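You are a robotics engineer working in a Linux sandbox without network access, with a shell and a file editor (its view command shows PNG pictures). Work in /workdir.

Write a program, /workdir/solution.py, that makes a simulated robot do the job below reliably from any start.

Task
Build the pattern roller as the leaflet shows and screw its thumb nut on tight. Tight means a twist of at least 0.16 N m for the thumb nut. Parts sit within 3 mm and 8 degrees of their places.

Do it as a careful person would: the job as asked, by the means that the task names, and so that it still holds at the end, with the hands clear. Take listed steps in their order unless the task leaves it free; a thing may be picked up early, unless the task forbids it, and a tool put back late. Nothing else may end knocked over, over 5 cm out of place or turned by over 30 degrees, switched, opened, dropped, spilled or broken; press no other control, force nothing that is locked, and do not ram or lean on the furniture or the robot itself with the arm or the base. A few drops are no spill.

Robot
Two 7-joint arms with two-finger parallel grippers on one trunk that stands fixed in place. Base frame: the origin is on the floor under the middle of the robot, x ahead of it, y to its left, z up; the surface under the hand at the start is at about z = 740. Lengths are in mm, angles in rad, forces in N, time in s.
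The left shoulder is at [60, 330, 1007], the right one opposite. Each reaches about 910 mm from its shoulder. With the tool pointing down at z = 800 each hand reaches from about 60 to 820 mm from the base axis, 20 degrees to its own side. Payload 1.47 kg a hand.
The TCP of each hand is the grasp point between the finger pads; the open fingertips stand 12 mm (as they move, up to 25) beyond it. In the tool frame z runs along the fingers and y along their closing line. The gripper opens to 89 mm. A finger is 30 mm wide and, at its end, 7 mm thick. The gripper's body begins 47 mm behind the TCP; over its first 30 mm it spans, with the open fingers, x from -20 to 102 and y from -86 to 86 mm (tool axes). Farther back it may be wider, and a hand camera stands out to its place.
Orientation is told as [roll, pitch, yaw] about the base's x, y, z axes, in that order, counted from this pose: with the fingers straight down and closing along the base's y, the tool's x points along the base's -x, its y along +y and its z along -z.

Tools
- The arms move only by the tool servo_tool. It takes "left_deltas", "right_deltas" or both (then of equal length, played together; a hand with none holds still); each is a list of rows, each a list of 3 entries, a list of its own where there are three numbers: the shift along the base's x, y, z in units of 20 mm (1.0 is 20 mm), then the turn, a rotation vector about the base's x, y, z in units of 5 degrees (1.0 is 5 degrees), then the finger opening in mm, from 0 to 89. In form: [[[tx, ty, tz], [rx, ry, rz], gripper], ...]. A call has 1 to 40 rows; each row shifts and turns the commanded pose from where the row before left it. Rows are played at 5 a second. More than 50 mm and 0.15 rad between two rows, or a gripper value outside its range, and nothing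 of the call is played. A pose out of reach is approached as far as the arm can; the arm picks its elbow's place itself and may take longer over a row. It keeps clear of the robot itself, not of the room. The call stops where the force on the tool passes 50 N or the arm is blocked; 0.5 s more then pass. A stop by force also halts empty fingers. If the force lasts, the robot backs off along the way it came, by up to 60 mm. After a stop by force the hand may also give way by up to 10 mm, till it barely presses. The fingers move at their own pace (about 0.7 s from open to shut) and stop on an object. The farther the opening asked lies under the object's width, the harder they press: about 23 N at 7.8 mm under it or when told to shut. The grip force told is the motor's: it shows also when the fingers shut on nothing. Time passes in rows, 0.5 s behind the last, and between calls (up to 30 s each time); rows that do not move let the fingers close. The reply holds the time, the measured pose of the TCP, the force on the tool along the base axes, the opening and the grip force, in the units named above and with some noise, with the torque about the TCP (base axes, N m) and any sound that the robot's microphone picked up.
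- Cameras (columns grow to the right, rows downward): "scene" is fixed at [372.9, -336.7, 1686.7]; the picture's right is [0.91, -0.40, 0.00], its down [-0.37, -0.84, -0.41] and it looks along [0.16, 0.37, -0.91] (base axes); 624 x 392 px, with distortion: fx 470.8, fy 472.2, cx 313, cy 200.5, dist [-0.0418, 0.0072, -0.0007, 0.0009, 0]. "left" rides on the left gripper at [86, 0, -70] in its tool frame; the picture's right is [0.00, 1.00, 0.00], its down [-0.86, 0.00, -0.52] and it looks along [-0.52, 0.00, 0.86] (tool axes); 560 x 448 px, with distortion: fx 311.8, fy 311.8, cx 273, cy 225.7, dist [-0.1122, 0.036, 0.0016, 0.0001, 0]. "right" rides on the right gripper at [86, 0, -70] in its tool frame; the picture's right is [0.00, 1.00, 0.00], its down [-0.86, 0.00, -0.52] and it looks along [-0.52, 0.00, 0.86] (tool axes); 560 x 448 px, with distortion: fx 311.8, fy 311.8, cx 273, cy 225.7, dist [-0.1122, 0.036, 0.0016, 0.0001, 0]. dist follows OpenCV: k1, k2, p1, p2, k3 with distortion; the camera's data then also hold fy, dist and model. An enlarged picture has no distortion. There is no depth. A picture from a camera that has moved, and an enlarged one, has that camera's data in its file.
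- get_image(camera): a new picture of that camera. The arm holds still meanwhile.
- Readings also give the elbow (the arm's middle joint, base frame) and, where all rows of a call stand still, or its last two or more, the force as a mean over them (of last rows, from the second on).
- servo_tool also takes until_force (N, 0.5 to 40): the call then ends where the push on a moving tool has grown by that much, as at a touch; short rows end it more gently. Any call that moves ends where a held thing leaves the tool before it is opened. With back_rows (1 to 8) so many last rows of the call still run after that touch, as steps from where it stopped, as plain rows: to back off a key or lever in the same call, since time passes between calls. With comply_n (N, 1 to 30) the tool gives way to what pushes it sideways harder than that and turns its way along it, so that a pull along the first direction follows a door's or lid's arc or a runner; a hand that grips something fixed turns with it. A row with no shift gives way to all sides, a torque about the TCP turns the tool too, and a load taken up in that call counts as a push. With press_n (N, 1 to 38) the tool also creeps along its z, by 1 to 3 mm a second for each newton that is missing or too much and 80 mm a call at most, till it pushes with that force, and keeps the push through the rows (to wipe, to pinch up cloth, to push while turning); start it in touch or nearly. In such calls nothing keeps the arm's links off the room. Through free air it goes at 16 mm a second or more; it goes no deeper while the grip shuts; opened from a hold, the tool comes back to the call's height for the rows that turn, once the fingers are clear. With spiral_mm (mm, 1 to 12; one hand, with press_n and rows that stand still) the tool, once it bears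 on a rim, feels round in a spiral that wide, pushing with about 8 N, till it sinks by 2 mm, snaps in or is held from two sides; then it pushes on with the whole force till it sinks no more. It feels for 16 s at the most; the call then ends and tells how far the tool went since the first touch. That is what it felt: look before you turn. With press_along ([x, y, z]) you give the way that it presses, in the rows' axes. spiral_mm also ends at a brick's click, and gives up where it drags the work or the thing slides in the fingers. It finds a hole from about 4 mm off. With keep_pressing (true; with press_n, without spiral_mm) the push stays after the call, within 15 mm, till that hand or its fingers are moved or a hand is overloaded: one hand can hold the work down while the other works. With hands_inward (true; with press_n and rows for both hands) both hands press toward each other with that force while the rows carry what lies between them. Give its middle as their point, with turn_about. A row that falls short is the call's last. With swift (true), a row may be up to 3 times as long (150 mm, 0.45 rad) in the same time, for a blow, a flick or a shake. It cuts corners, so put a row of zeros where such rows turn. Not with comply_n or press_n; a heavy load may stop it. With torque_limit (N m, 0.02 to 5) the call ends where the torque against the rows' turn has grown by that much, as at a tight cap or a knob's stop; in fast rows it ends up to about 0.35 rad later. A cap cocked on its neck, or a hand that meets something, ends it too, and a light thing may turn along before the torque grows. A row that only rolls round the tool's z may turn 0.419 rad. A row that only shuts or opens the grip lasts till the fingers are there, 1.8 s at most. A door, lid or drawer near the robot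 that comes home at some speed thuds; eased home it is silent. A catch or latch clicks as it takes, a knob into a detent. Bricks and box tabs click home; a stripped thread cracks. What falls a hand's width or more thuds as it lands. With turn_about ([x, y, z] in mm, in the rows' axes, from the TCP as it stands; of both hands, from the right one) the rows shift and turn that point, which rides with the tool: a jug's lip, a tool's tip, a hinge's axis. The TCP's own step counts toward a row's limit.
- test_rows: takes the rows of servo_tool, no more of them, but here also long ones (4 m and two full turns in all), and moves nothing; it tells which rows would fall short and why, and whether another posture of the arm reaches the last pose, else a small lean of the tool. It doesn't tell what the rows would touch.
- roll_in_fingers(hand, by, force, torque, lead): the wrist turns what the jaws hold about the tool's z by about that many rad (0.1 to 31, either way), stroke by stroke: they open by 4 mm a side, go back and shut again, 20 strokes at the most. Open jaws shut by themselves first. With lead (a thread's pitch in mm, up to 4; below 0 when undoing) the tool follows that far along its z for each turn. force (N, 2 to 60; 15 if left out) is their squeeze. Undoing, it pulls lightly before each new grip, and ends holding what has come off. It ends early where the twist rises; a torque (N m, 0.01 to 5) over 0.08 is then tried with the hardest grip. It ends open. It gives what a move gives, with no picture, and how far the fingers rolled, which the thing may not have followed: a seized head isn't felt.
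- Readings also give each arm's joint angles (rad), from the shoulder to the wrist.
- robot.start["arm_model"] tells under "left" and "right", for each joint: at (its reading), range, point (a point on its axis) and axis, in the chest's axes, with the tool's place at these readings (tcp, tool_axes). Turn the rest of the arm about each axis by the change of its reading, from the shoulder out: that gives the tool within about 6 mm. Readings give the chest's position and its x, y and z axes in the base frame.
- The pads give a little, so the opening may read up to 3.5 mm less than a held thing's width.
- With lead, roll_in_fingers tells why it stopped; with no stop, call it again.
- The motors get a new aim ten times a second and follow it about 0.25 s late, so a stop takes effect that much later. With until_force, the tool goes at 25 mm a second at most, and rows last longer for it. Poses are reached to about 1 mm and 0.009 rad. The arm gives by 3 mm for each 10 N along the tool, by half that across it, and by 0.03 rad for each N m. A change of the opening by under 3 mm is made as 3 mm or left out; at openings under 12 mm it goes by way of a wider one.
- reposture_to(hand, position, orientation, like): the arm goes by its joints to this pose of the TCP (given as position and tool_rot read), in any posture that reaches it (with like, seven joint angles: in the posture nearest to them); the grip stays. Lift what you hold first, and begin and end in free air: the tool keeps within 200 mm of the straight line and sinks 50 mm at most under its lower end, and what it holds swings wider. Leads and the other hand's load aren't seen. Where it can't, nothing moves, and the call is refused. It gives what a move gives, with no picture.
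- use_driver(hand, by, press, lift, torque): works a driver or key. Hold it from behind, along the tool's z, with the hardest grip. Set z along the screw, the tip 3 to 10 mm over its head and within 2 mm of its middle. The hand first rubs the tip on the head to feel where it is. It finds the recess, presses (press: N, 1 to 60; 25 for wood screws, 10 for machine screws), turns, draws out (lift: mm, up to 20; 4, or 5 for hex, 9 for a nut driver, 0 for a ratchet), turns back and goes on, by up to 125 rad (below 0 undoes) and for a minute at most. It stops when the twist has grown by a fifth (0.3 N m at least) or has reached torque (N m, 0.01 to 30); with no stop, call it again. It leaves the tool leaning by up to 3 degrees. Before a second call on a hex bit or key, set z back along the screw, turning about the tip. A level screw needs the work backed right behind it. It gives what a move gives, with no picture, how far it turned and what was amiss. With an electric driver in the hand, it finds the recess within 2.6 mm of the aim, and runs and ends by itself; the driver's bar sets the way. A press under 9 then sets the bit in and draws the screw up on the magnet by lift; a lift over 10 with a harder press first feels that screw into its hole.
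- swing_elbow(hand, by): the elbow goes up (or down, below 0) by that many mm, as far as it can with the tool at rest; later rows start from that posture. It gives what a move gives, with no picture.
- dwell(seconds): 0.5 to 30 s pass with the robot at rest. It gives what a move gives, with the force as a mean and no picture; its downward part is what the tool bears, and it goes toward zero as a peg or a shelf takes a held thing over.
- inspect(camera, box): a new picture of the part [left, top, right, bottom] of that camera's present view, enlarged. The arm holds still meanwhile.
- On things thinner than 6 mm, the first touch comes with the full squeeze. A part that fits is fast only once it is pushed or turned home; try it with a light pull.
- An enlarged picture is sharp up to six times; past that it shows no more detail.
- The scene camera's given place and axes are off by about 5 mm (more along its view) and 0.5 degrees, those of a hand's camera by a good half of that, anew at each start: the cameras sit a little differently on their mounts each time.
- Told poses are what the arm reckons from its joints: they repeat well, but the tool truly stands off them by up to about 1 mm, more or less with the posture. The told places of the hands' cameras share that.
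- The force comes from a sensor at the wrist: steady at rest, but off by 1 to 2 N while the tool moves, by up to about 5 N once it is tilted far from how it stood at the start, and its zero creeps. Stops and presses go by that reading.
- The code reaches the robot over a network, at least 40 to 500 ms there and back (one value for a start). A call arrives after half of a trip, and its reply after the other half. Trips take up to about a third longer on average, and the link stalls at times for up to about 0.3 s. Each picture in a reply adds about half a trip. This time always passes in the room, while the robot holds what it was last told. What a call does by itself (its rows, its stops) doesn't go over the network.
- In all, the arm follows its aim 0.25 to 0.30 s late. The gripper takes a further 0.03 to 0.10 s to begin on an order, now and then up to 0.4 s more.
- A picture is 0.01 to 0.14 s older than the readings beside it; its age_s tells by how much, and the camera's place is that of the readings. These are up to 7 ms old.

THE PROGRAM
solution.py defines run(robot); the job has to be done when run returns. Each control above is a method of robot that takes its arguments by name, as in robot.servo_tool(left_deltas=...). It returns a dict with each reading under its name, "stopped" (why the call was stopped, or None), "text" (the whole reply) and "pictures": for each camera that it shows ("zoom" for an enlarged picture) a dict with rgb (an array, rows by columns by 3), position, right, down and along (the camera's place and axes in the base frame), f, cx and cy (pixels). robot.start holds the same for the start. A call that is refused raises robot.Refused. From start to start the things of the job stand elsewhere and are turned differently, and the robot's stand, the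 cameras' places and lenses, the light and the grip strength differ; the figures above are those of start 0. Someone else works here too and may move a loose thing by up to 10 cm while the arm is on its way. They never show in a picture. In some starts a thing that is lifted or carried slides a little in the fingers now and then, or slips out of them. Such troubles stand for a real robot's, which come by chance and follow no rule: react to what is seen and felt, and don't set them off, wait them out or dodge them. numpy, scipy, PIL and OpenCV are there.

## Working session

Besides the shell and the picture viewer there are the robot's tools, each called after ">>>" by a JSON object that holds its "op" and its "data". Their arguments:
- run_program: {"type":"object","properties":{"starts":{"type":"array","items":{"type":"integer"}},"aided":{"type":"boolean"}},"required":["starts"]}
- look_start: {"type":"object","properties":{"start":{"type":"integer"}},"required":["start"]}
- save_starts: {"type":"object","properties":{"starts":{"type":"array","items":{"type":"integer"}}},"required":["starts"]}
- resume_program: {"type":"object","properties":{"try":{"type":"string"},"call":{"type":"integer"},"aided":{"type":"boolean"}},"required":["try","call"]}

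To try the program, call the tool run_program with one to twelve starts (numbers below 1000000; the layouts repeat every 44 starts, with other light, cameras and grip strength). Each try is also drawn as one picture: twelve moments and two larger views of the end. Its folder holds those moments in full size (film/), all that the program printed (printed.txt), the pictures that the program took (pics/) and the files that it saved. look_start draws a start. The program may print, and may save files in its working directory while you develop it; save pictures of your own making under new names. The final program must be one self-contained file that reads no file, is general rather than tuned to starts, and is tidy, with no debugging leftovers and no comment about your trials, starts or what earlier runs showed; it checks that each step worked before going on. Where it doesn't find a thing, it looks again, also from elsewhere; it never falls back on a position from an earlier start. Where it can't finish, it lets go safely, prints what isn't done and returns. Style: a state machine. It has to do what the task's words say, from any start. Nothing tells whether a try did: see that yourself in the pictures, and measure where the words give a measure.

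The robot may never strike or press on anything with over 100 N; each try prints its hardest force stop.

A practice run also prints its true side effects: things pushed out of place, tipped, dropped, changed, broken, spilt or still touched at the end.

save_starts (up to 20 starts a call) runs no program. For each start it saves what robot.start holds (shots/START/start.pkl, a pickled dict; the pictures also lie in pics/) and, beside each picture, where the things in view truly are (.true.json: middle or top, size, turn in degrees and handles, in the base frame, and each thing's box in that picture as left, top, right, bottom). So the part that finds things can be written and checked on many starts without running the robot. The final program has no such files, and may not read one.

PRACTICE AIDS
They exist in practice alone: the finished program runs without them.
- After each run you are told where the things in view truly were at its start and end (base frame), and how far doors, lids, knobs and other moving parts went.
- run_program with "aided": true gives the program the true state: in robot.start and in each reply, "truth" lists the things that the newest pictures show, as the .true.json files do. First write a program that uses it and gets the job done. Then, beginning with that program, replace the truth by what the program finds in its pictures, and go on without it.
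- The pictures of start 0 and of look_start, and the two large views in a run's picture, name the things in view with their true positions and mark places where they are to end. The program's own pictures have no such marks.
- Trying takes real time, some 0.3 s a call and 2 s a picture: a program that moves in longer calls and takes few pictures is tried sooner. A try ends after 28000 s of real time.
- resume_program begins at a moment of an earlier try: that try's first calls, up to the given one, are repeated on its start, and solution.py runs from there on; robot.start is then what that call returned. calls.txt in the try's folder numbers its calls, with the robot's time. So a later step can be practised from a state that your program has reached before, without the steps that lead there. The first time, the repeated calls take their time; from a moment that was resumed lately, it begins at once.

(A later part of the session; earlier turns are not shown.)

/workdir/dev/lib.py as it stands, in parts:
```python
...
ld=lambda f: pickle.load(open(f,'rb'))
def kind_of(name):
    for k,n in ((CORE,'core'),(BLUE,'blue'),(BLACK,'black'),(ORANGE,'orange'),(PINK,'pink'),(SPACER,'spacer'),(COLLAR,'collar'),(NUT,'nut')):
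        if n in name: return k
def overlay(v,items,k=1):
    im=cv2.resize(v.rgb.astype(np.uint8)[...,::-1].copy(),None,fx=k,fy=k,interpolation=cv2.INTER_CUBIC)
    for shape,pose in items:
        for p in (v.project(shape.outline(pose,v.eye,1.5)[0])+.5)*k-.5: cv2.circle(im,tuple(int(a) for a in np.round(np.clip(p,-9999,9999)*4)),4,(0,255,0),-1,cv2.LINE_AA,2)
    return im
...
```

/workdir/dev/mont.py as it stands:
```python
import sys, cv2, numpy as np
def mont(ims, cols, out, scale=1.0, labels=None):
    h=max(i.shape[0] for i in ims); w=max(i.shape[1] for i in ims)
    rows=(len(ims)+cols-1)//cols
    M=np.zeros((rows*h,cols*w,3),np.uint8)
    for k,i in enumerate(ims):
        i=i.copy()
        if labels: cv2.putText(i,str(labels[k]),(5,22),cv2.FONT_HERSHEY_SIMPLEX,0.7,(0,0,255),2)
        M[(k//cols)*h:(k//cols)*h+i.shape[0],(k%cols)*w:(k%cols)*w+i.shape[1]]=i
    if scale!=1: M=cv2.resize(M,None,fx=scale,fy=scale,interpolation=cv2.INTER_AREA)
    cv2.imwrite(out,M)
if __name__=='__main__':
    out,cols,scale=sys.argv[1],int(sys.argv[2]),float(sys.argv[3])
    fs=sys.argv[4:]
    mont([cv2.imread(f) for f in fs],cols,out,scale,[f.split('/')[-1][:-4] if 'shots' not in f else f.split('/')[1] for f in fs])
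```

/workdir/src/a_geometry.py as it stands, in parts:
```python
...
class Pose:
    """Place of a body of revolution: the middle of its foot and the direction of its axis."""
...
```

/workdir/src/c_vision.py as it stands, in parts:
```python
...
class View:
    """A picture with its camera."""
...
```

>>> {"op": "run_program", "data": {"starts": [0,2,5,9], "aided": true}}

```text
start 0: the program ran to its end; ended at 190 s after 111 calls; force stops 0; side effects: none; picture: runs/011_start0/film.png
truly, at the start (base frame, mm): roller core middle [505.0, 202.0, 799.0], turned 125.0 degrees; blue pattern ring middle [663.0, 82.0, 756.0], turned -128.0 degrees; wooden spacer middle [698.0, -278.0, 753.0], turned 145.0 degrees; black pattern ring middle [615.0, 167.0, 756.0], turned 144.0 degrees; wooden spacer middle [703.0, -92.0, 753.0], turned -81.0 degrees; orange pattern ring middle [575.0, -220.0, 756.0], turned -90.0 degrees; wooden spacer middle [498.0, -92.0, 753.0], turned 135.0 degrees; pink pattern ring middle [578.0, 75.0, 756.0], turned -174.0 degrees; end collar middle [731.0, 165.0, 753.0], turned -160.0 degrees; thumb nut middle [511.0, 105.0, 756.0], turned -82.0 degrees; grey work board middle [605.0, 0.0, 755.0], turned -90.0 degrees; pattern roller frame middle [617.0, 0.0, 807.0], turned -90.0 degrees
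truly, at the end (base frame, mm): roller core middle [536.0, 0.0, 804.0], turned 131.0 degrees; blue pattern ring middle [399.0, 119.0, 747.0], turned -129.0 degrees; wooden spacer middle [698.0, -278.0, 753.0], turned 145.0 degrees; black pattern ring middle [615.0, 167.0, 756.0], turned 144.0 degrees; wooden spacer middle [703.0, -92.0, 753.0], turned -81.0 degrees; orange pattern ring middle [575.0, -220.0, 756.0], turned -90.0 degrees; wooden spacer middle [498.0, -92.0, 753.0], turned 135.0 degrees; pink pattern ring middle [578.0, 75.0, 756.0], turned -174.0 degrees; end collar middle [731.0, 165.0, 753.0], turned -160.0 degrees; thumb nut middle [511.0, 105.0, 756.0], turned -82.0 degrees
121 it doesn't go on the axle; 132 it doesn't go on the axle; 142 it doesn't go on the axle; 153 it doesn't go on the axle; 164 it doesn't go on the axle; 175 it doesn't go on the axle; Stopped at the blue ring: it doesn't go on the axle.
Not done: blue ring, spacer, black ring, spacer, orange ring, spacer, pink ring, end collar, thumb nut

start 2: the program ran to its end; ended at 180 s after 110 calls; force stops 0; side effects: none; picture: runs/011_start2/film.png
truly, at the start (base frame, mm): roller core middle [484.0, -91.0, 799.0], turned -30.0 degrees; blue pattern ring middle [703.0, -39.0, 756.0], turned 74.0 degrees; wooden spacer middle [503.0, -197.0, 753.0], turned 165.0 degrees; black pattern ring middle [613.0, 223.0, 756.0], turned 85.0 degrees; wooden spacer middle [660.0, -160.0, 753.0], turned -90.0 degrees; orange pattern ring middle [583.0, -132.0, 756.0], turned 82.0 degrees; wooden spacer middle [509.0, 116.0, 753.0], turned -55.0 degrees; pink pattern ring middle [645.0, 118.0, 756.0], turned -17.0 degrees; end collar middle [710.0, 202.0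, 753.0], turned -32.0 degrees; thumb nut middle [455.0, 298.0, 749.0], turned -9.0 degrees; grey work board middle [605.0, 50.0, 755.0], turned -90.0 degrees; pattern roller frame middle [616.0, 50.0, 807.0], turned -90.0 degrees
truly, at the end (base frame, mm): roller core middle [535.0, 51.0, 804.0], turned -31.0 degrees; blue pattern ring middle [518.0, -68.0, 756.0], turned 75.0 degrees; wooden spacer middle [503.0, -197.0, 753.0], turned 165.0 degrees; black pattern ring middle [613.0, 223.0, 756.0], turned 85.0 degrees; wooden spacer middle [660.0, -160.0, 753.0], turned -90.0 degrees; orange pattern ring middle [583.0, -132.0, 756.0], turned 82.0 degrees; wooden spacer middle [509.0, 116.0, 753.0], turned -55.0 degrees; pink pattern ring middle [645.0, 118.0, 756.0], turned -17.0 degrees; end collar middle [710.0, 202.0, 753.0], turned -32.0 degrees; thumb nut middle [455.0, 298.0, 749.0], turned -9.0 degrees
113 it doesn't go on the axle; 124 it doesn't go on the axle; 134 it doesn't go on the axle; 144 it doesn't go on the axle; 154 it doesn't go on the axle; 164 it doesn't go on the axle; Stopped at the blue ring: it doesn't go on the axle.
Not done: blue ring, spacer, black ring, spacer, orange ring, spacer, pink ring, end collar, thumb nut

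start 5: the program ran to its end; ended at 162 s after 110 calls; force stops 0; side effects: none; picture: runs/011_start5/film.png
truly, at the start (base frame, mm): roller core middle [549.0, -102.0, 799.0], turned 158.0 degrees; blue pattern ring middle [622.0, -99.0, 756.0], turned -66.0 degrees; wooden spacer middle [646.0, -186.0, 753.0], turned 77.0 degrees; black pattern ring middle [625.0, 260.0, 756.0], turned -90.0 degrees; wooden spacer middle [679.0, 159.0, 753.0], turned 54.0 degrees; orange pattern ring middle [776.0, -113.0, 756.0], turned -16.0 degrees; wooden spacer middle [507.0, 35.0, 750.0], turned 159.0 degrees; pink pattern ring middle [765.0, 158.0, 756.0], turned 162.0 degrees; end collar middle [752.0, 244.0, 753.0], turned -114.0 degrees; thumb nut middle [524.0, 134.0, 756.0], turned 150.0 degrees; grey work board middle [655.0, 50.0, 755.0], turned -90.0 degrees; pattern roller frame middle [666.0, 50.0, 807.0], turned -90.0 degrees
truly, at the end (base frame, mm): roller core middle [585.0, 50.0, 804.0], turned 159.0 degrees; blue pattern ring middle [447.0, -98.0, 747.0], turned -68.0 degrees; wooden spacer middle [646.0, -186.0, 753.0], turned 77.0 degrees; black pattern ring middle [625.0, 260.0, 756.0], turned -90.0 degrees; wooden spacer middle [679.0, 159.0, 753.0], turned 54.0 degrees; orange pattern ring middle [776.0, -113.0, 756.0], turned -16.0 degrees; wooden spacer middle [507.0, 35.0, 750.0], turned 159.0 degrees; pink pattern ring middle [765.0, 158.0, 756.0], turned 162.0 degrees; end collar middle [752.0, 244.0, 753.0], turned -114.0 degrees; thumb nut middle [524.0, 134.0, 756.0], turned 150.0 degrees
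102 it doesn't go on the axle; 111 it doesn't go on the axle; 120 it doesn't go on the axle; 129 it doesn't go on the axle; 139 it doesn't go on the axle; 148 it doesn't go on the axle; Stopped at the blue ring: it doesn't go on the axle.
Not done: blue ring, spacer, black ring, spacer, orange ring, spacer, pink ring, end collar, thumb nut

start 9: the program ran to its end; ended at 228 s after 132 calls; force stops 0; side effects: none; picture: runs/011_start9/film.png
truly, at the start (base frame, mm): roller core middle [544.0, -59.0, 799.0], turned -160.0 degrees; blue pattern ring middle [758.0, -169.0, 756.0], turned 1.0 degrees; wooden spacer middle [598.0, -107.0, 753.0], turned 89.0 degrees; black pattern ring middle [625.0, 260.0, 756.0], turned -90.0 degrees; wooden spacer middle [669.0, 175.0, 753.0], turned -169.0 degrees; orange pattern ring middle [625.0, -170.0, 756.0], turned -90.0 degrees; wooden spacer middle [561.0, -189.0, 753.0], turned -115.0 degrees; pink pattern ring middle [771.0, 148.0, 756.0], turned -147.0 degrees; end collar middle [754.0, 270.0, 753.0], turned -68.0 degrees; thumb nut middle [530.0, 215.0, 756.0], turned 67.0 degrees; grey work board middle [655.0, 50.0, 755.0], turned -90.0 degrees; pattern roller frame middle [666.0, 50.0, 807.0], turned -90.0 degrees
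truly, at the end (base frame, mm): roller core middle [585.0, 50.0, 804.0], turned -162.0 degrees; blue pattern ring middle [587.0, 50.0, 853.0], turned 2.0 degrees; wooden spacer middle [598.0, -107.0, 753.0], turned 89.0 degrees; black pattern ring middle [625.0, 260.0, 756.0], turned -90.0 degrees; wooden spacer middle [669.0, 175.0, 753.0], turned -169.0 degrees; orange pattern ring middle [625.0, -170.0, 756.0], turned -90.0 degrees; wooden spacer middle [561.0, -189.0, 753.0], turned -115.0 degrees; pink pattern ring middle [771.0, 148.0, 756.0], turned -147.0 degrees; end collar middle [754.0, 270.0, 753.0], turned -68.0 degrees; thumb nut middle [530.0, 215.0, 756.0], turned 67.0 degrees
113 it isn't on the axle; 146 it wasn't found; 210 there is no room to grasp it; 214 there is no room to grasp it; 218 there is no room to grasp it; 223 there is no room to grasp it; Stopped at the blue ring: there is no room to grasp it.
Not done: blue ring, spacer, black ring, spacer, orange ring, spacer, pink ring, end collar, thumb nut
```

```bash
cd /workdir; sed -n '/offset/p;/bench/,$p' runs/011_start0/log.txt | cut -c1-230 | head -120
```

```text
  21.9 offset left [ 1.65 -1.16  1.06]
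  39.9 offset right [-5.24  2.14  1.89]
  39.9 bench [536.74   2.01 749.  ] [1.   0.01 0.  ]
  39.9 found end collar P[730.01 165.19 749.  ]^[0. 0.]t0 0.93
  39.9 found spacer P[499.16 -89.96 749.  ]^[0. 0.]t0 0.91
  39.9 found blue ring P[662.4   82.81 749.  ]^[0. 0.]t0 0.91
  39.9 found spacer P[705.16 -90.81 749.  ]^[0. 0.]t0 0.90
  39.9 found spacer P[ 700.31 -277.19  749.  ]^[0. 0.]t0 0.90
  39.9 found thumb nut P[510.01 106.04 749.  ]^[0. 0.]t0 0.88
  39.9 found pink ring P[576.4   74.43 749.  ]^[0. 0.]t0 0.88
  39.9 found orange ring P[ 575.93 -219.57  749.  ]^[0. 0.]t0 0.84
  39.9 found core P[505.63 202.04 749.  ]^[0. 0.]t0 0.80
  39.9 found black ring P[614.01 166.42 749.  ]^[0. 0.]t0 0.69
  39.9 STATE choose  cpu 11
  39.9 STATE look core cpu 11
  53.8      r [378.7, -359.0, 1030.8] [-0.002, 0.003, -3.136] F [0.0, 0.1, 0.1] Tz 0.00 gap 88.80 0.10 j7 0.25 right joints allow a turn about the tool's z of: [3.142, -4.363]
  56.0      l [452.9, 201.9, 913.3] [-0.002, 0.38, -3.138] F [-0.1, 0.4, -0.1] Tz -0.03 gap 88.80 0.00 j7 0.76 left joints allow a turn about the tool's z of: [4.189, -3.491]
  56.0 locate 14 core P[504.31 201.89 749.  ]^[ 0. -0.]t0 d [-1.32 -0.15 -0.  ] 0.77 [43.15  0.15  0.33]
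  56.0 STATE approach core cpu 12
  56.0 test every row is in reach
  56.0 grasp left [504.32 201.89 834.19] heading -0.00 lean 0.00 skew 0.00 open 30 cost 0.00 stretch 0.61
  62.8      l [504.0, 202.5, 878.7] [0.005, 0.005, 3.14] F [0.0, 0.2, 0.0] Tz 0.00 gap 29.70 0.10 j7 0.22 left joints allow a turn about the tool's z of: [3.316, -2.793]
  62.8 confirm 15 core P[504.66 202.13 749.  ]^[ 0.01 -0.  ]t0 d [ 0.34  0.24 -0.  ] 0.67 0.83
  62.8 STATE grip core cpu 15
  65.0      l [504.8, 201.9, 854.0] [0.001, 0.0, 3.14] F [0.1, 0.4, -0.2] Tz 0.00 gap 29.70 0.10 j7 0.19 left joints allow a turn about the tool's z of: [3.316, -3.491]
  67.7      l [504.6, 202.0, 834.1] [0.001, 0.0, 3.14] F [0.0, 0.3, -0.1] Tz 0.00 gap 29.70 0.10 j7 0.17 left joints allow a turn about the tool's z of: [3.316, -3.491]
  69.3      l [504.5, 202.0, 834.1] [0.001, 0.0, 3.14] F [0.0, 0.3, -0.2] Tz 0.00 gap 15.80 21.90 j7 0.17 left joints allow a turn about the tool's z of: [3.316, -3.491]
  69.3 STATE lift core cpu 16
  70.9      l [504.2, 202.2, 859.7] [0.001, 0.0, 3.14] F [0.1, 0.4, -0.5] Tz -0.01 gap 15.80 21.70 j7 0.20 left joints allow a turn about the tool's z of: [3.316, -3.491]
  72.5      l [505.0, 202.2, 969.6] [0.001, 0.0, 3.14] F [0.0, 0.3, -0.6] Tz -0.01 gap 15.50 21.90 j7 0.29 left joints allow a turn about the tool's z of: [3.316, -2.618]
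  72.5 STATE align core cpu 16
  74.7      l [491.9, 1.3, 967.9] [0.001, -0.002, 3.14] F [0.1, 0.4, -0.5] Tz 0.00 gap 15.50 21.40 j7 0.56 left joints allow a turn about the tool's z of: [3.665, -2.967]
  74.7 held 16 core P[491.47   1.48 882.24]^[-0.12 -0.3 ]t0 d [-0.41  0.05 -0.56] 0.78 0.83
  74.7 tip 17 None P[534.83  -0.27 749.  ]^[ 0. -0.]t0 d [-1.92 -2.28 -0.  ] 0.71 0.70
  77.6      l [535.3, 0.5, 956.3] [0.001, 0.0, 3.14] F [0.2, 0.4, -0.3] Tz 0.00 gap 15.50 21.60 j7 0.49 left joints allow a turn about the tool's z of: [3.665, -2.967]
  77.6 STATE thread core cpu 16
  78.8      l [534.6, -0.4, 956.4] [0.001, 0.0, 3.14] F [0.0, 0.5, -0.5] Tz 0.00 gap 15.50 21.70 j7 0.49 left joints allow a turn about the tool's z of: [3.665, -2.967]
  80.0      l [535.8, -0.9, 956.3] [0.001, -0.002, 3.14] F [0.0, 0.5, -0.4] Tz -0.01 gap 15.50 21.20 j7 0.49 left joints allow a turn about the tool's z of: [3.665, -2.967]
  88.2      l [535.6, -0.6, 839.2] [0.001, -0.002, 3.14] F [-0.3, 1.0, 2.2] Tz -0.01 gap 15.50 21.00 j7 0.45 left joints allow a turn about the tool's z of: [4.189, -2.967]
  88.2 thread core 754.00 P[535.17  -0.42 753.54]^[-0.12 -0.3 ]t0 [534.83  -0.27 749.  ]
  88.2 STATE release core cpu 16
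  90.2      l [535.2, -0.6, 837.4] [0.002, -0.004, 3.14] F [-0.1, 0.7, -0.2] Tz 0.00 gap 88.80 0.00 j7 0.45 left joints allow a turn about the tool's z of: [4.189, -2.967]
  90.2 STATE check core cpu 16
  91.8      l [559.5, 0.4, 907.6] [0.002, 0.0, -3.142] F [0.2, 0.7, -0.4] Tz 0.00 gap 88.80 0.00 j7 0.45 left joints allow a turn about the tool's z of: [3.665, -2.967]
  91.8 seat 18 core P[534.66  -0.13 752.67]^[ 0.18 -0.05]t0 d [-0.17  0.14 -1.33] 0.72 0.61 [72.35  0.02  0.85]
  91.8 STATE choose core cpu 16
  91.8 STATE look blue ring cpu 16
  94.0      l [609.5, 82.8, 914.2] [0.002, 0.382, -3.14] F [-0.1, 0.6, -0.3] Tz -0.04 gap 88.80 0.10 j7 0.48 left joints allow a turn about the tool's z of: [3.84, -3.142]
  94.0 locate 20 blue ring P[662.65  82.83 749.  ]^[-0. -0.]t0 d [ 0.26  0.02 -0.  ] 0.78 [211.33   0.63   0.77]
  94.0 STATE approach blue ring cpu 17
  94.0 test every row is in reach
  94.0 grasp left [662.65  82.83 772.77] heading 0.00 lean 0.00 skew 0.00 open 65 cost 0.00 stretch 0.89
 100.0      l [662.9, 82.3, 817.4] [-0.002, 0.004, 3.14] F [-0.2, 0.7, 0.0] Tz 0.00 gap 64.70 0.00 j7 0.22 left joints allow a turn about the tool's z of: [3.665, -3.142]
 100.0 confirm 21 blue ring P[662.99  82.22 749.  ]^[ 0. -0.]t0 d [ 0.33 -0.61 -0.  ] 0.82 0.85
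 100.0 STATE grip blue ring cpu 19
 102.0      l [662.2, 82.2, 792.4] [-0.002, 0.004, 3.14] F [-0.2, 0.7, 0.1] Tz 0.00 gap 64.70 0.00 j7 0.21 left joints allow a turn about the tool's z of: [3.665, -3.142]
 104.6      l [662.3, 82.1, 773.2] [-0.002, 0.004, 3.14] F [-0.1, 0.7, 0.0] Tz 0.00 gap 64.70 0.10 j7 0.21 left joints allow a turn about the tool's z of: [3.84, -3.142]
 106.3      l [662.5, 82.4, 773.7] [-0.007, -0.003, 3.142] F [-0.5, 1.4, 1.3] Tz 0.01 gap 50.20 18.20 j7 0.21 left joints allow a turn about the tool's z of: [3.84, -3.142]
 106.3 STATE lift blue ring cpu 19
 107.9      l [662.5, 82.3, 798.2] [-0.005, -0.006, 3.14] F [-0.2, 0.7, -0.6] Tz 0.00 gap 50.20 18.30 j7 0.22 left joints allow a turn about the tool's z of: [3.665, -3.142]
 109.7      l [663.4, 81.4, 918.7] [-0.005, -0.004, 3.14] F [-0.1, 0.6, -0.3] Tz -0.01 gap 50.20 18.90 j7 0.26 left joints allow a turn about the tool's z of: [3.491, -2.967]
 109.7 STATE align blue ring cpu 19
 111.7      l [489.3, 0.2, 907.6] [-0.003, -0.005, -3.14] F [-0.2, 0.6, -0.4] Tz 0.00 gap 50.20 18.60 j7 0.56 left joints allow a turn about the tool's z of: [3.665, -2.967]
 111.7 held 22 blue ring P[486.33   0.07 880.08]^[1.66 0.15]t2 d [-3.41  0.14 -2.82] 0.67 0.87
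 111.7 tip 23 None P[534.98  -0.46 749.  ]^[-0.  0.]t0 d [ 0.16 -0.19  0.  ] 0.68 0.53
 114.7      l [537.6, -0.2, 897.4] [-0.007, 0.028, -3.138] F [-0.2, 0.7, -0.4] Tz -0.01 gap 50.20 18.60 j7 0.51 left joints allow a turn about the tool's z of: [3.84, -2.967]
 114.7 STATE thread blue ring cpu 19
 118.7      l [537.4, -0.5, 878.4] [-0.009, 0.028, -3.14] F [-0.5, 0.8, 0.2] Tz -0.01 gap 50.20 19.20 j7 0.50 left joints allow a turn about the tool's z of: [3.84, -2.967] stopped in row 16 (left hand): the force on the tool chan
 118.7 thread blue ring 795.00 P[535.34  -0.47 850.8 ]^[-0.23 -0.19]t0 [534.98  -0.46 749.  ]
 119.9      l [537.4, -0.4, 880.7] [-0.007, 0.028, -3.138] F [-0.2, 0.6, -0.4] Tz -0.01 gap 50.20 18.70 j7 0.50 left joints allow a turn about the tool's z of: [3.84, -2.967]
 121.0      l [537.4, -0.5, 913.5] [-0.007, 0.029, -3.138] F [-0.1, 0.8, -0.4] Tz -0.01 gap 50.20 19.20 j7 0.52 left joints allow a turn about the tool's z of: [3.84, -2.967]
 121.0 AGAIN it doesn't go on the axle 1
 121.0 STATE align blue ring cpu 19
 122.4      l [492.4, -0.1, 909.8] [-0.002, 0.019, -3.14] F [-0.2, 0.7, -0.3] Tz -0.01 gap 50.20 18.40 j7 0.58 left joints allow a turn about the tool's z of: [3.84, -2.967]
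 122.4 held 24 blue ring P[490.22  -0.28 882.37]^[0.3  0.19]t0 d [ 0.12 -0.02  0.16] 0.67 0.86
 122.4 tip 25 None P[534.91  -0.29 749.  ]^[-0.  0.]t0 d [-0.07  0.16  0.  ] 0.71 0.56
 125.3      l [536.8, -0.4, 897.4] [-0.009, 0.03, -3.14] F [-0.2, 1.0, -0.3] Tz -0.01 gap 50.20 19.30 j7 0.52 left joints allow a turn about the tool's z of: [3.84, -2.967]
 125.3 STATE thread blue ring cpu 20
 129.3      l [537.1, -1.1, 877.5] [-0.009, 0.03, -3.14] F [-0.3, 0.8, 0.1] Tz -0.01 gap 50.20 18.90 j7 0.51 left joints allow a turn about the tool's z of: [3.84, -2.967] stopped in row 16 (left hand): the force on the tool chang
 129.3 thread blue ring 795.00 P[535.22  -1.09 850.05]^[-0.33 -0.21]t0 [534.91  -0.29 749.  ]
 130.5      l [536.7, -0.5, 880.8] [-0.009, 0.03, -3.14] F [-0.1, 0.9, -0.5] Tz -0.01 gap 50.20 19.10 j7 0.51 left joints allow a turn about the tool's z of: [3.84, -2.967]
 131.7      l [537.0, -0.1, 913.5] [-0.007, 0.03, -3.14] F [-0.3, 0.7, -0.5] Tz -0.01 gap 50.20 18.50 j7 0.52 left joints allow a turn about the tool's z of: [3.84, -2.967]
 131.7 AGAIN it doesn't go on the axle 2
 131.7 STATE align blue ring cpu 20
 133.1      l [491.7, -0.8, 910.6] [-0.009, 0.024, -3.142] F [-0.2, 0.9, -0.7] Tz -0.01 gap 50.20 18.50 j7 0.59 left joints allow a turn about the tool's z of: [3.84, -2.967]
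 133.1 held 26 blue ring P[489.55  -0.75 883.2 ]^[ 0.97 -0.36]t1 d [-0.11  0.03  0.04] 0.67 0.84
 133.1 tip 27 None P[534.8   -0.54 749.  ]^[-0.  0.]t0 d [-0.12 -0.25  0.  ] 0.71 0.56
 136.0      l [536.9, -0.2, 896.5] [0.0, 0.04, -3.142] F [-0.3, 0.9, -0.2] Tz 0.00 gap 50.20 18.20 j7 0.52 left joints allow a turn about the tool's z of: [3.84, -2.967]
 136.0 STATE thread blue ring cpu 20
 139.8      l [536.3, -0.1, 877.5] [0.0, 0.04, -3.142] F [-0.7, 1.1, -0.1] Tz -0.01 gap 50.20 18.90 j7 0.52 left joints allow a turn about the tool's z of: [3.84, -2.967] stopped in row 15 (left hand): the force on the tool change
 139.8 thread blue ring 795.00 P[534.58  -0.3  850.07]^[0.05 0.16]t0 [534.8   -0.54 749.  ]
 140.9      l [536.4, -0.2, 880.5] [0.0, 0.04, -3.142] F [-0.3, 0.7, -0.6] Tz -0.01 gap 50.20 18.30 j7 0.52 left joints allow a turn about the tool's z of: [3.84, -2.967]
 142.2      l [536.8, -0.2, 913.4] [0.0, 0.04, -3.142] F [-0.2, 0.7, -0.6] Tz 0.00 gap 50.20 18.40 j7 0.53 left joints allow a turn about the tool's z of: [3.84, -2.967]
 142.2 AGAIN it doesn't go on the axle 3
 142.2 STATE align blue ring cpu 20
 143.5      l [490.8, -0.3, 909.9] [0.0, 0.04, -3.142] F [0.0, 0.6, -0.5] Tz 0.00 gap 50.20 18.60 j7 0.60 left joints allow a turn about the tool's z of: [3.84, -2.967]
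 143.5 held 28 blue ring P[488.96  -0.5  882.35]^[0.12 0.14]t0 d [-0.12 -0.   -0.11] 0.67 0.87
 143.5 tip 29 None P[534.95  -0.38 749.  ]^[-0.  0.]t0 d [0.15 0.16 0.  ] 0.71 0.56
 146.8      l [537.6, 0.3, 897.4] [0.0, 0.04, -3.142] F [-0.1, 0.8, -0.4] Tz 0.00 gap 50.20 18.80 j7 0.53 left joints allow a turn about the tool's z of: [3.84, -2.967]
 146.8 STATE thread blue ring cpu 21
 150.7      l [537.7, 0.1, 878.4] [0.0, 0.04, -3.142] F [-0.3, 1.1, 0.1] Tz 0.00 gap 50.20 18.40 j7 0.52 left joints allow a turn about the tool's z of: [3.84, -2.967] stopped in row 16 (left hand): the force on the tool changed b
 150.7 thread blue ring 795.00 P[535.86  -0.1  850.85]^[0.12 0.14]t0 [534.95  -0.38 749.  ]
 151.9      l [537.4, -0.1, 881.4] [0.0, 0.04, -3.142] F [-0.2, 0.7, -0.6] Tz 0.00 gap 50.20 18.40 j7 0.52 left joints allow a turn about the tool's z of: [3.84, -2.967]
 153.1      l [536.6, -0.1, 913.2] [0.0, 0.04, -3.142] F [-0.2, 0.8, -0.6] Tz -0.01 gap 50.20 18.40 j7 0.53 left joints allow a turn about the tool's z of: [3.84, -2.967]
 153.1 AGAIN it doesn't go on the axle 4
 153.1 STATE align blue ring cpu 21
 154.5      l [492.3, -0.7, 910.3] [-0.007, 0.044, 3.142] F [-0.3, 0.7, -0.4] Tz -0.01 gap 50.20 19.00 j7 0.61 left joints allow a turn about the tool's z of: [3.84, -2.967]
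 154.5 held 30 blue ring P[490.49  -0.7  882.72]^[ 0.01 -0.28]t0 d [-0.08  0.02 -0.03] 0.67 0.87
 154.5 tip 31 None P[534.81  -0.25 749.  ]^[-0.  0.]t0 d [-0.13  0.13  0.  ] 0.72 0.60
 157.4      l [537.2, -0.1, 897.7] [0.004, 0.045, -3.14] F [-0.2, 0.8, -0.5] Tz 0.00 gap 50.20 19.00 j7 0.54 left joints allow a turn about the tool's z of: [3.84, -2.967]
 157.4 STATE thread blue ring cpu 21
 161.4      l [536.6, -0.6, 877.6] [0.004, 0.045, -3.142] F [-0.2, 0.9, -0.2] Tz 0.00 gap 50.20 19.00 j7 0.53 left joints allow a turn about the tool's z of: [3.84, -2.967] stopped in row 16 (left hand): the force on the tool chan
 161.4 thread blue ring 795.00 P[534.82  -0.9  850.02]^[-0.05  0.35]t0 [534.81  -0.25 749.  ]
 162.6      l [537.1, 0.5, 880.6] [0.004, 0.045, -3.142] F [-0.2, 0.8, -0.5] Tz -0.01 gap 50.20 19.10 j7 0.53 left joints allow a turn about the tool's z of: [3.84, -2.967]
 163.8      l [537.1, 0.5, 913.6] [0.004, 0.045, -3.142] F [-0.1, 0.8, -0.6] Tz -0.01 gap 50.20 18.20 j7 0.54 left joints allow a turn about the tool's z of: [3.84, -2.967]
 163.8 AGAIN it doesn't go on the axle 5
 163.8 STATE align blue ring cpu 21
 165.3      l [491.2, -0.7, 910.2] [-0.007, 0.042, 3.14] F [-0.1, 0.6, -0.5] Tz -0.01 gap 50.20 18.60 j7 0.62 left joints allow a turn about the tool's z of: [3.84, -2.967]
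 165.3 held 32 blue ring P[489.36  -0.72 882.6 ]^[ 0.07 -0.23]t0 d [ 0.02 -0.03 -0.02] 0.68 0.87
 165.3 tip 33 None P[534.82  -0.4  749.  ]^[-0.  0.]t0 d [ 0.01 -0.16  0.  ] 0.71 0.53
```

```bash
cd /workdir; sed -n '/STATE look blue/,$p' runs/011_start9/log.txt | cut -c1-200 | head -45; python dev/mont.py view/m1.png 4 0.8 runs/011_start0/o0{17,18,19,20,21,22,23,24}*.jpg runs/011_start9/o02[0-6]*.jpg 2>&1 | tail -1; ls runs/011_start0/*.jpg runs/011_start9/*.jpg | tr '\n' ' '
```

```text
  82.9 STATE look blue ring cpu 16
  85.4      r [703.2, -168.9, 912.9] [-0.002, 0.382, 3.138] F [-0.3, -0.1, 0.4] Tz -0.01 gap 88.90 0.10 j7 0.12 right joints allow a turn about the tool's z of: [3.316, -3.84]
  85.4 locate 20 blue ring P[ 757.88 -168.49  749.  ]^[-0.  0.]t0 d [ 1.18 -0.33 -0.  ] 0.73 [213.95   0.64   0.59]
  85.4 STATE approach blue ring cpu 17
  85.4 test every row is in reach
  85.4 grasp right [ 758.98 -168.49  774.18] heading 0.00 lean 6.00 skew 6.00 open 65 cost 0.74 stretch 0.95
  90.5      r [754.4, -167.5, 817.9] [0.0, 0.106, -3.14] F [0.4, -0.2, 0.4] Tz 0.00 gap 64.80 0.10 j7 0.09 right joints allow a turn about the tool's z of: [3.142, -3.491]
  90.5 confirm 21 blue ring P[ 758.21 -168.51  749.  ]^[0. 0.]t0 d [ 0.33 -0.02 -0.  ] 0.74 0.80
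  90.5 STATE grip blue ring cpu 19
  92.5      r [757.3, -168.7, 794.1] [0.0, 0.106, -3.14] F [0.3, -0.3, 0.4] Tz 0.01 gap 64.80 0.10 j7 0.08 right joints allow a turn about the tool's z of: [3.142, -3.491]
  95.0      r [759.2, -168.8, 774.8] [0.0, 0.106, -3.14] F [-0.2, -0.4, 0.3] Tz 0.01 gap 64.80 0.10 j7 0.08 right joints allow a turn about the tool's z of: [3.142, -3.491]
  96.7      r [759.1, -168.2, 775.0] [-0.002, 0.106, -3.138] F [-0.2, 1.0, 1.5] Tz 0.01 gap 50.00 23.50 j7 0.08 right joints allow a turn about the tool's z of: [3.142, -3.491]
  96.7 STATE lift blue ring cpu 19
  98.2      r [759.4, -168.7, 799.7] [0.0, 0.106, -3.14] F [0.3, -0.3, -0.1] Tz 0.00 gap 50.00 23.60 j7 0.09 right joints allow a turn about the tool's z of: [3.142, -3.491]
  99.9      r [746.3, -169.1, 920.7] [0.0, 0.106, -3.14] F [0.1, -0.6, -0.1] Tz 0.00 gap 50.00 24.00 j7 0.11 right joints allow a turn about the tool's z of: [3.142, -3.316]
  99.9 STATE align blue ring cpu 19
 102.6      r [540.6, 51.7, 908.3] [0.002, 0.106, -3.138] F [0.3, -0.4, -0.1] Tz 0.01 gap 50.00 23.50 j7 0.59 right joints allow a turn about the tool's z of: [2.793, -3.84]
 102.6 held 22 blue ring P[535.96  51.54 878.18]^[2.24 0.2 ]t2 d [-3.75  0.26 -4.12] 0.57 0.69
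 102.6 tip 23 None P[584.7   50.42 749.  ]^[0. 0.]t0 d [ 0.11 -0.07 -0.  ] 0.71 0.50
 105.5      r [588.4, 50.6, 900.6] [-0.005, 0.147, 3.138] F [-0.2, -0.2, 0.2] Tz 0.01 gap 50.00 23.50 j7 0.53 right joints allow a turn about the tool's z of: [2.793, -3.84]
 105.5 STATE thread blue ring cpu 19
 109.4      r [589.4, 50.7, 879.6] [-0.005, 0.147, 3.138] F [0.0, 0.0, 0.0] Tz 0.01 gap 50.00 23.60 j7 0.53 right joints allow a turn about the tool's z of: [2.793, -4.014] stopped in row 16 (right ha
 109.4 thread blue ring 793.00 P[586.    50.77 849.31]^[-0.11 -0.2 ]t0 [584.7   50.42 749.  ]
 109.4 STATE release blue ring cpu 19
 111.1      r [588.3, 50.4, 879.7] [-0.005, 0.147, 3.138] F [0.0, -0.2, 0.4] Tz 0.01 gap 88.90 0.10 j7 0.53 right joints allow a turn about the tool's z of: [2.793, -4.014]
 111.1 STATE check blue ring cpu 19
 112.6      r [610.0, 50.3, 908.7] [0.0, 0.002, 3.138] F [0.5, 0.2, 0.0] Tz 0.00 gap 88.90 0.10 j7 0.48 right joints allow a turn about the tool's z of: [2.793, -3.84]
 112.6 seat 24 blue ring P[584.69  50.37 860.77]^[-0.05 -0.11]t0 d [ -0.01  -0.05 100.77] 0.01 0.16 [0. 0. 0.]
 112.6 AGAIN it isn't on the axle 1
 112.6 STATE survey blue ring cpu 19
 116.7      r [379.4, -360.6, 1029.0] [0.0, -0.002, 3.14] F [-0.1, 0.0, 0.1] Tz 0.00 gap 88.90 0.00 j7 0.26 right joints allow a turn about the tool's z of: [3.142, -4.363]
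 118.4      l [357.3, 460.3, 963.4] [0.005, 0.382, -3.142] F [-0.1, -0.6, -0.1] Tz 0.03 gap 88.90 0.10 j7 0.10 left joints allow a turn about the tool's z of: [3.491, -4.363]
 120.8      l [566.9, 458.8, 963.3] [-0.004, 0.384, -3.138] F [-0.1, 0.0, 0.0] Tz 0.00 gap 88.90 0.10 j7 0.07 left joints allow a turn about the tool's z of: [3.491, -3.316]
 122.8      l [566.3, 299.9, 961.8] [-0.003, 0.386, -3.142] F [-0.2, -0.4, -0.3] Tz 0.02 gap 88.90 0.00 j7 0.39 left joints allow a turn about the tool's z of: [3.84, -2.793]
 125.2      l [356.2, 301.2, 962.8] [-0.002, 0.386, -3.14] F [-0.3, -0.6, -0.3] Tz 0.04 gap 88.90 0.00 j7 0.67 left joints allow a turn about the tool's z of: [4.189, -3.84]
 127.5      l [356.4, 139.7, 963.5] [0.005, 0.379, 3.138] F [0.5, -0.2, 0.0] Tz 0.00 gap 88.90 0.00 j7 1.06 left joints allow a turn about the tool's z of: [4.538, -3.142]
 129.9      l [567.2, 140.1, 962.7] [0.002, 0.386, 3.14] F [-0.1, -0.5, -0.1] Tz 0.03 gap 88.90 0.10 j7 0.55 left joints allow a turn about the tool's z of: [3.491, -2.443]
 132.7      l [379.7, 360.4, 1029.4] [0.001, 0.003, 3.14] F [0.5, -0.1, -0.4] Tz 0.01 gap 88.90 0.00 j7 0.31 left joints allow a turn about the tool's z of: [4.363, -3.142]
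 134.4      r [357.4, -460.0, 962.9] [-0.002, 0.382, -3.138] F [0.0, 0.3, -0.1] Tz -0.01 gap 88.90 0.10 j7 0.10 right joints allow a turn about the tool's z of: [4.363, -3.491]
 136.8      r [565.9, -460.1, 963.0] [0.003, 0.382, 3.138] F [0.3, -0.3, 0.5] Tz 0.01 gap 88.90 0.10 j7 0.07 right joints allow a turn about the tool's z of: [3.316, -3.491]
 139.0      r [566.1, -299.5, 963.3] [0.005, 0.386, -3.134] F [0.1, -0.1, 0.6] Tz 0.01 gap 88.90 0.20 j7 0.38 right joints allow a turn about the tool's z of: [2.793, -3.84]
 141.4      r [357.2, -301.0, 962.1] [-0.004, 0.386, -3.14] F [0.1, 0.3, 0.2] Tz -0.03 gap 88.90 0.00 j7 0.66 right joints allow a turn about the tool's z of: [3.84, -4.189]
 143.6      r [356.6, -139.2, 963.0] [-0.002, 0.385, 3.135] F [0.0, 0.1, 0.6] Tz -0.02 gap 88.90 0.10 j7 1.07 right joints allow a turn about the tool's z of: [3.142, -4.538]
 146.0      r [566.4, -140.1, 964.0] [0.0, 0.379, -3.138] F [0.5, 0.4, 0.4] Tz -0.03 gap 88.90 0.10 j7 0.55 right joints allow a turn about the tool's z of: [2.443, -3.491]
 146.0 STATE choose blue ring cpu 30
AttributeError: 'NoneType' object has no attribute 'shape'
runs/011_start0/o014_locate.jpg runs/011_start0/o015_confirm.jpg runs/011_start0/o016_held.jpg runs/011_start0/o017_tip.jpg runs/011_start0/o018_seat.jpg runs/011_start0/o020_locate.jpg runs/011_start0/o021_confirm.jpg runs/011_start0/o022_held.jpg runs/011_start0/o023_tip.jpg runs/011_start0/o024_held.jpg runs/011_start0/o025_tip.jpg runs/011_start0/o026_held.jpg runs/011_start0/o027_tip.jpg runs/011_start0/o028_held.jpg runs/011_start0/o029_tip.jpg runs/011_start0/o030_held.jpg runs/011_start0/o031_tip.jpg runs/011_start0/o032_held.jpg runs/011_start0/o033_tip.jpg runs/011_start0/o034_held.jpg runs/011_start9/o014_locate.jpg runs/011_start9/o015_confirm.jpg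 runs/011_start9/o016_held.jpg runs/011_start9/o017_tip.jpg runs/011_start9/o018_seat.jpg runs/011_start9/o020_locate.jpg runs/011_start9/o021_confirm.jpg runs/011_start9/o022_held.jpg runs/011_start9/o023_tip.jpg runs/011_start9/o024_seat.jpg runs/011_start9/o050_locate.jpg runs/011_start9/o052_locate.jpg runs/011_start9/o054_locate.jpg runs/011_start9/o056_locate.jpg 
```

```bash
cd /workdir; cat >> dev/lib.py <<'E'
_keys={}
def load_view(f):
    d=ld(f); run=os.path.dirname(f)
    if run not in _keys: _keys[run]={int(cv2.imread(p).astype(np.int64).sum()):p for p in glob.glob(run+'/pics/*.png')}
    rgb=cv2.imread(_keys[run][d['key']])[...,::-1]
    v=View(dict(rgb=rgb,position=d['eye'],right=d['axes'][0],down=d['axes'][1],along=d['axes'][2],f=d['focal'][0],fy=d['focal'][1],cx=d['centre'][0],cy=d['centre'][1]))
    return v,(kind_of(d['kind']) if d['kind'] else None),Pose(*d['guess']),Pose(*d['pose'])
E
python - <<'E'
import sys; sys.path.insert(0,'/workdir/dev')
from lib import *
ims=[]
for f in ('runs/011_start0/o022_held.pk','runs/011_start9/o022_held.pk'):
    v,k,g,p=load_view(f); ims+=[overlay(v,[(k.shape,g)],1.6),overlay(v,[(k.shape,p)],1.6)]
mont(ims,2,'view/m1.png',1)
E
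```

```text
(no output)
```

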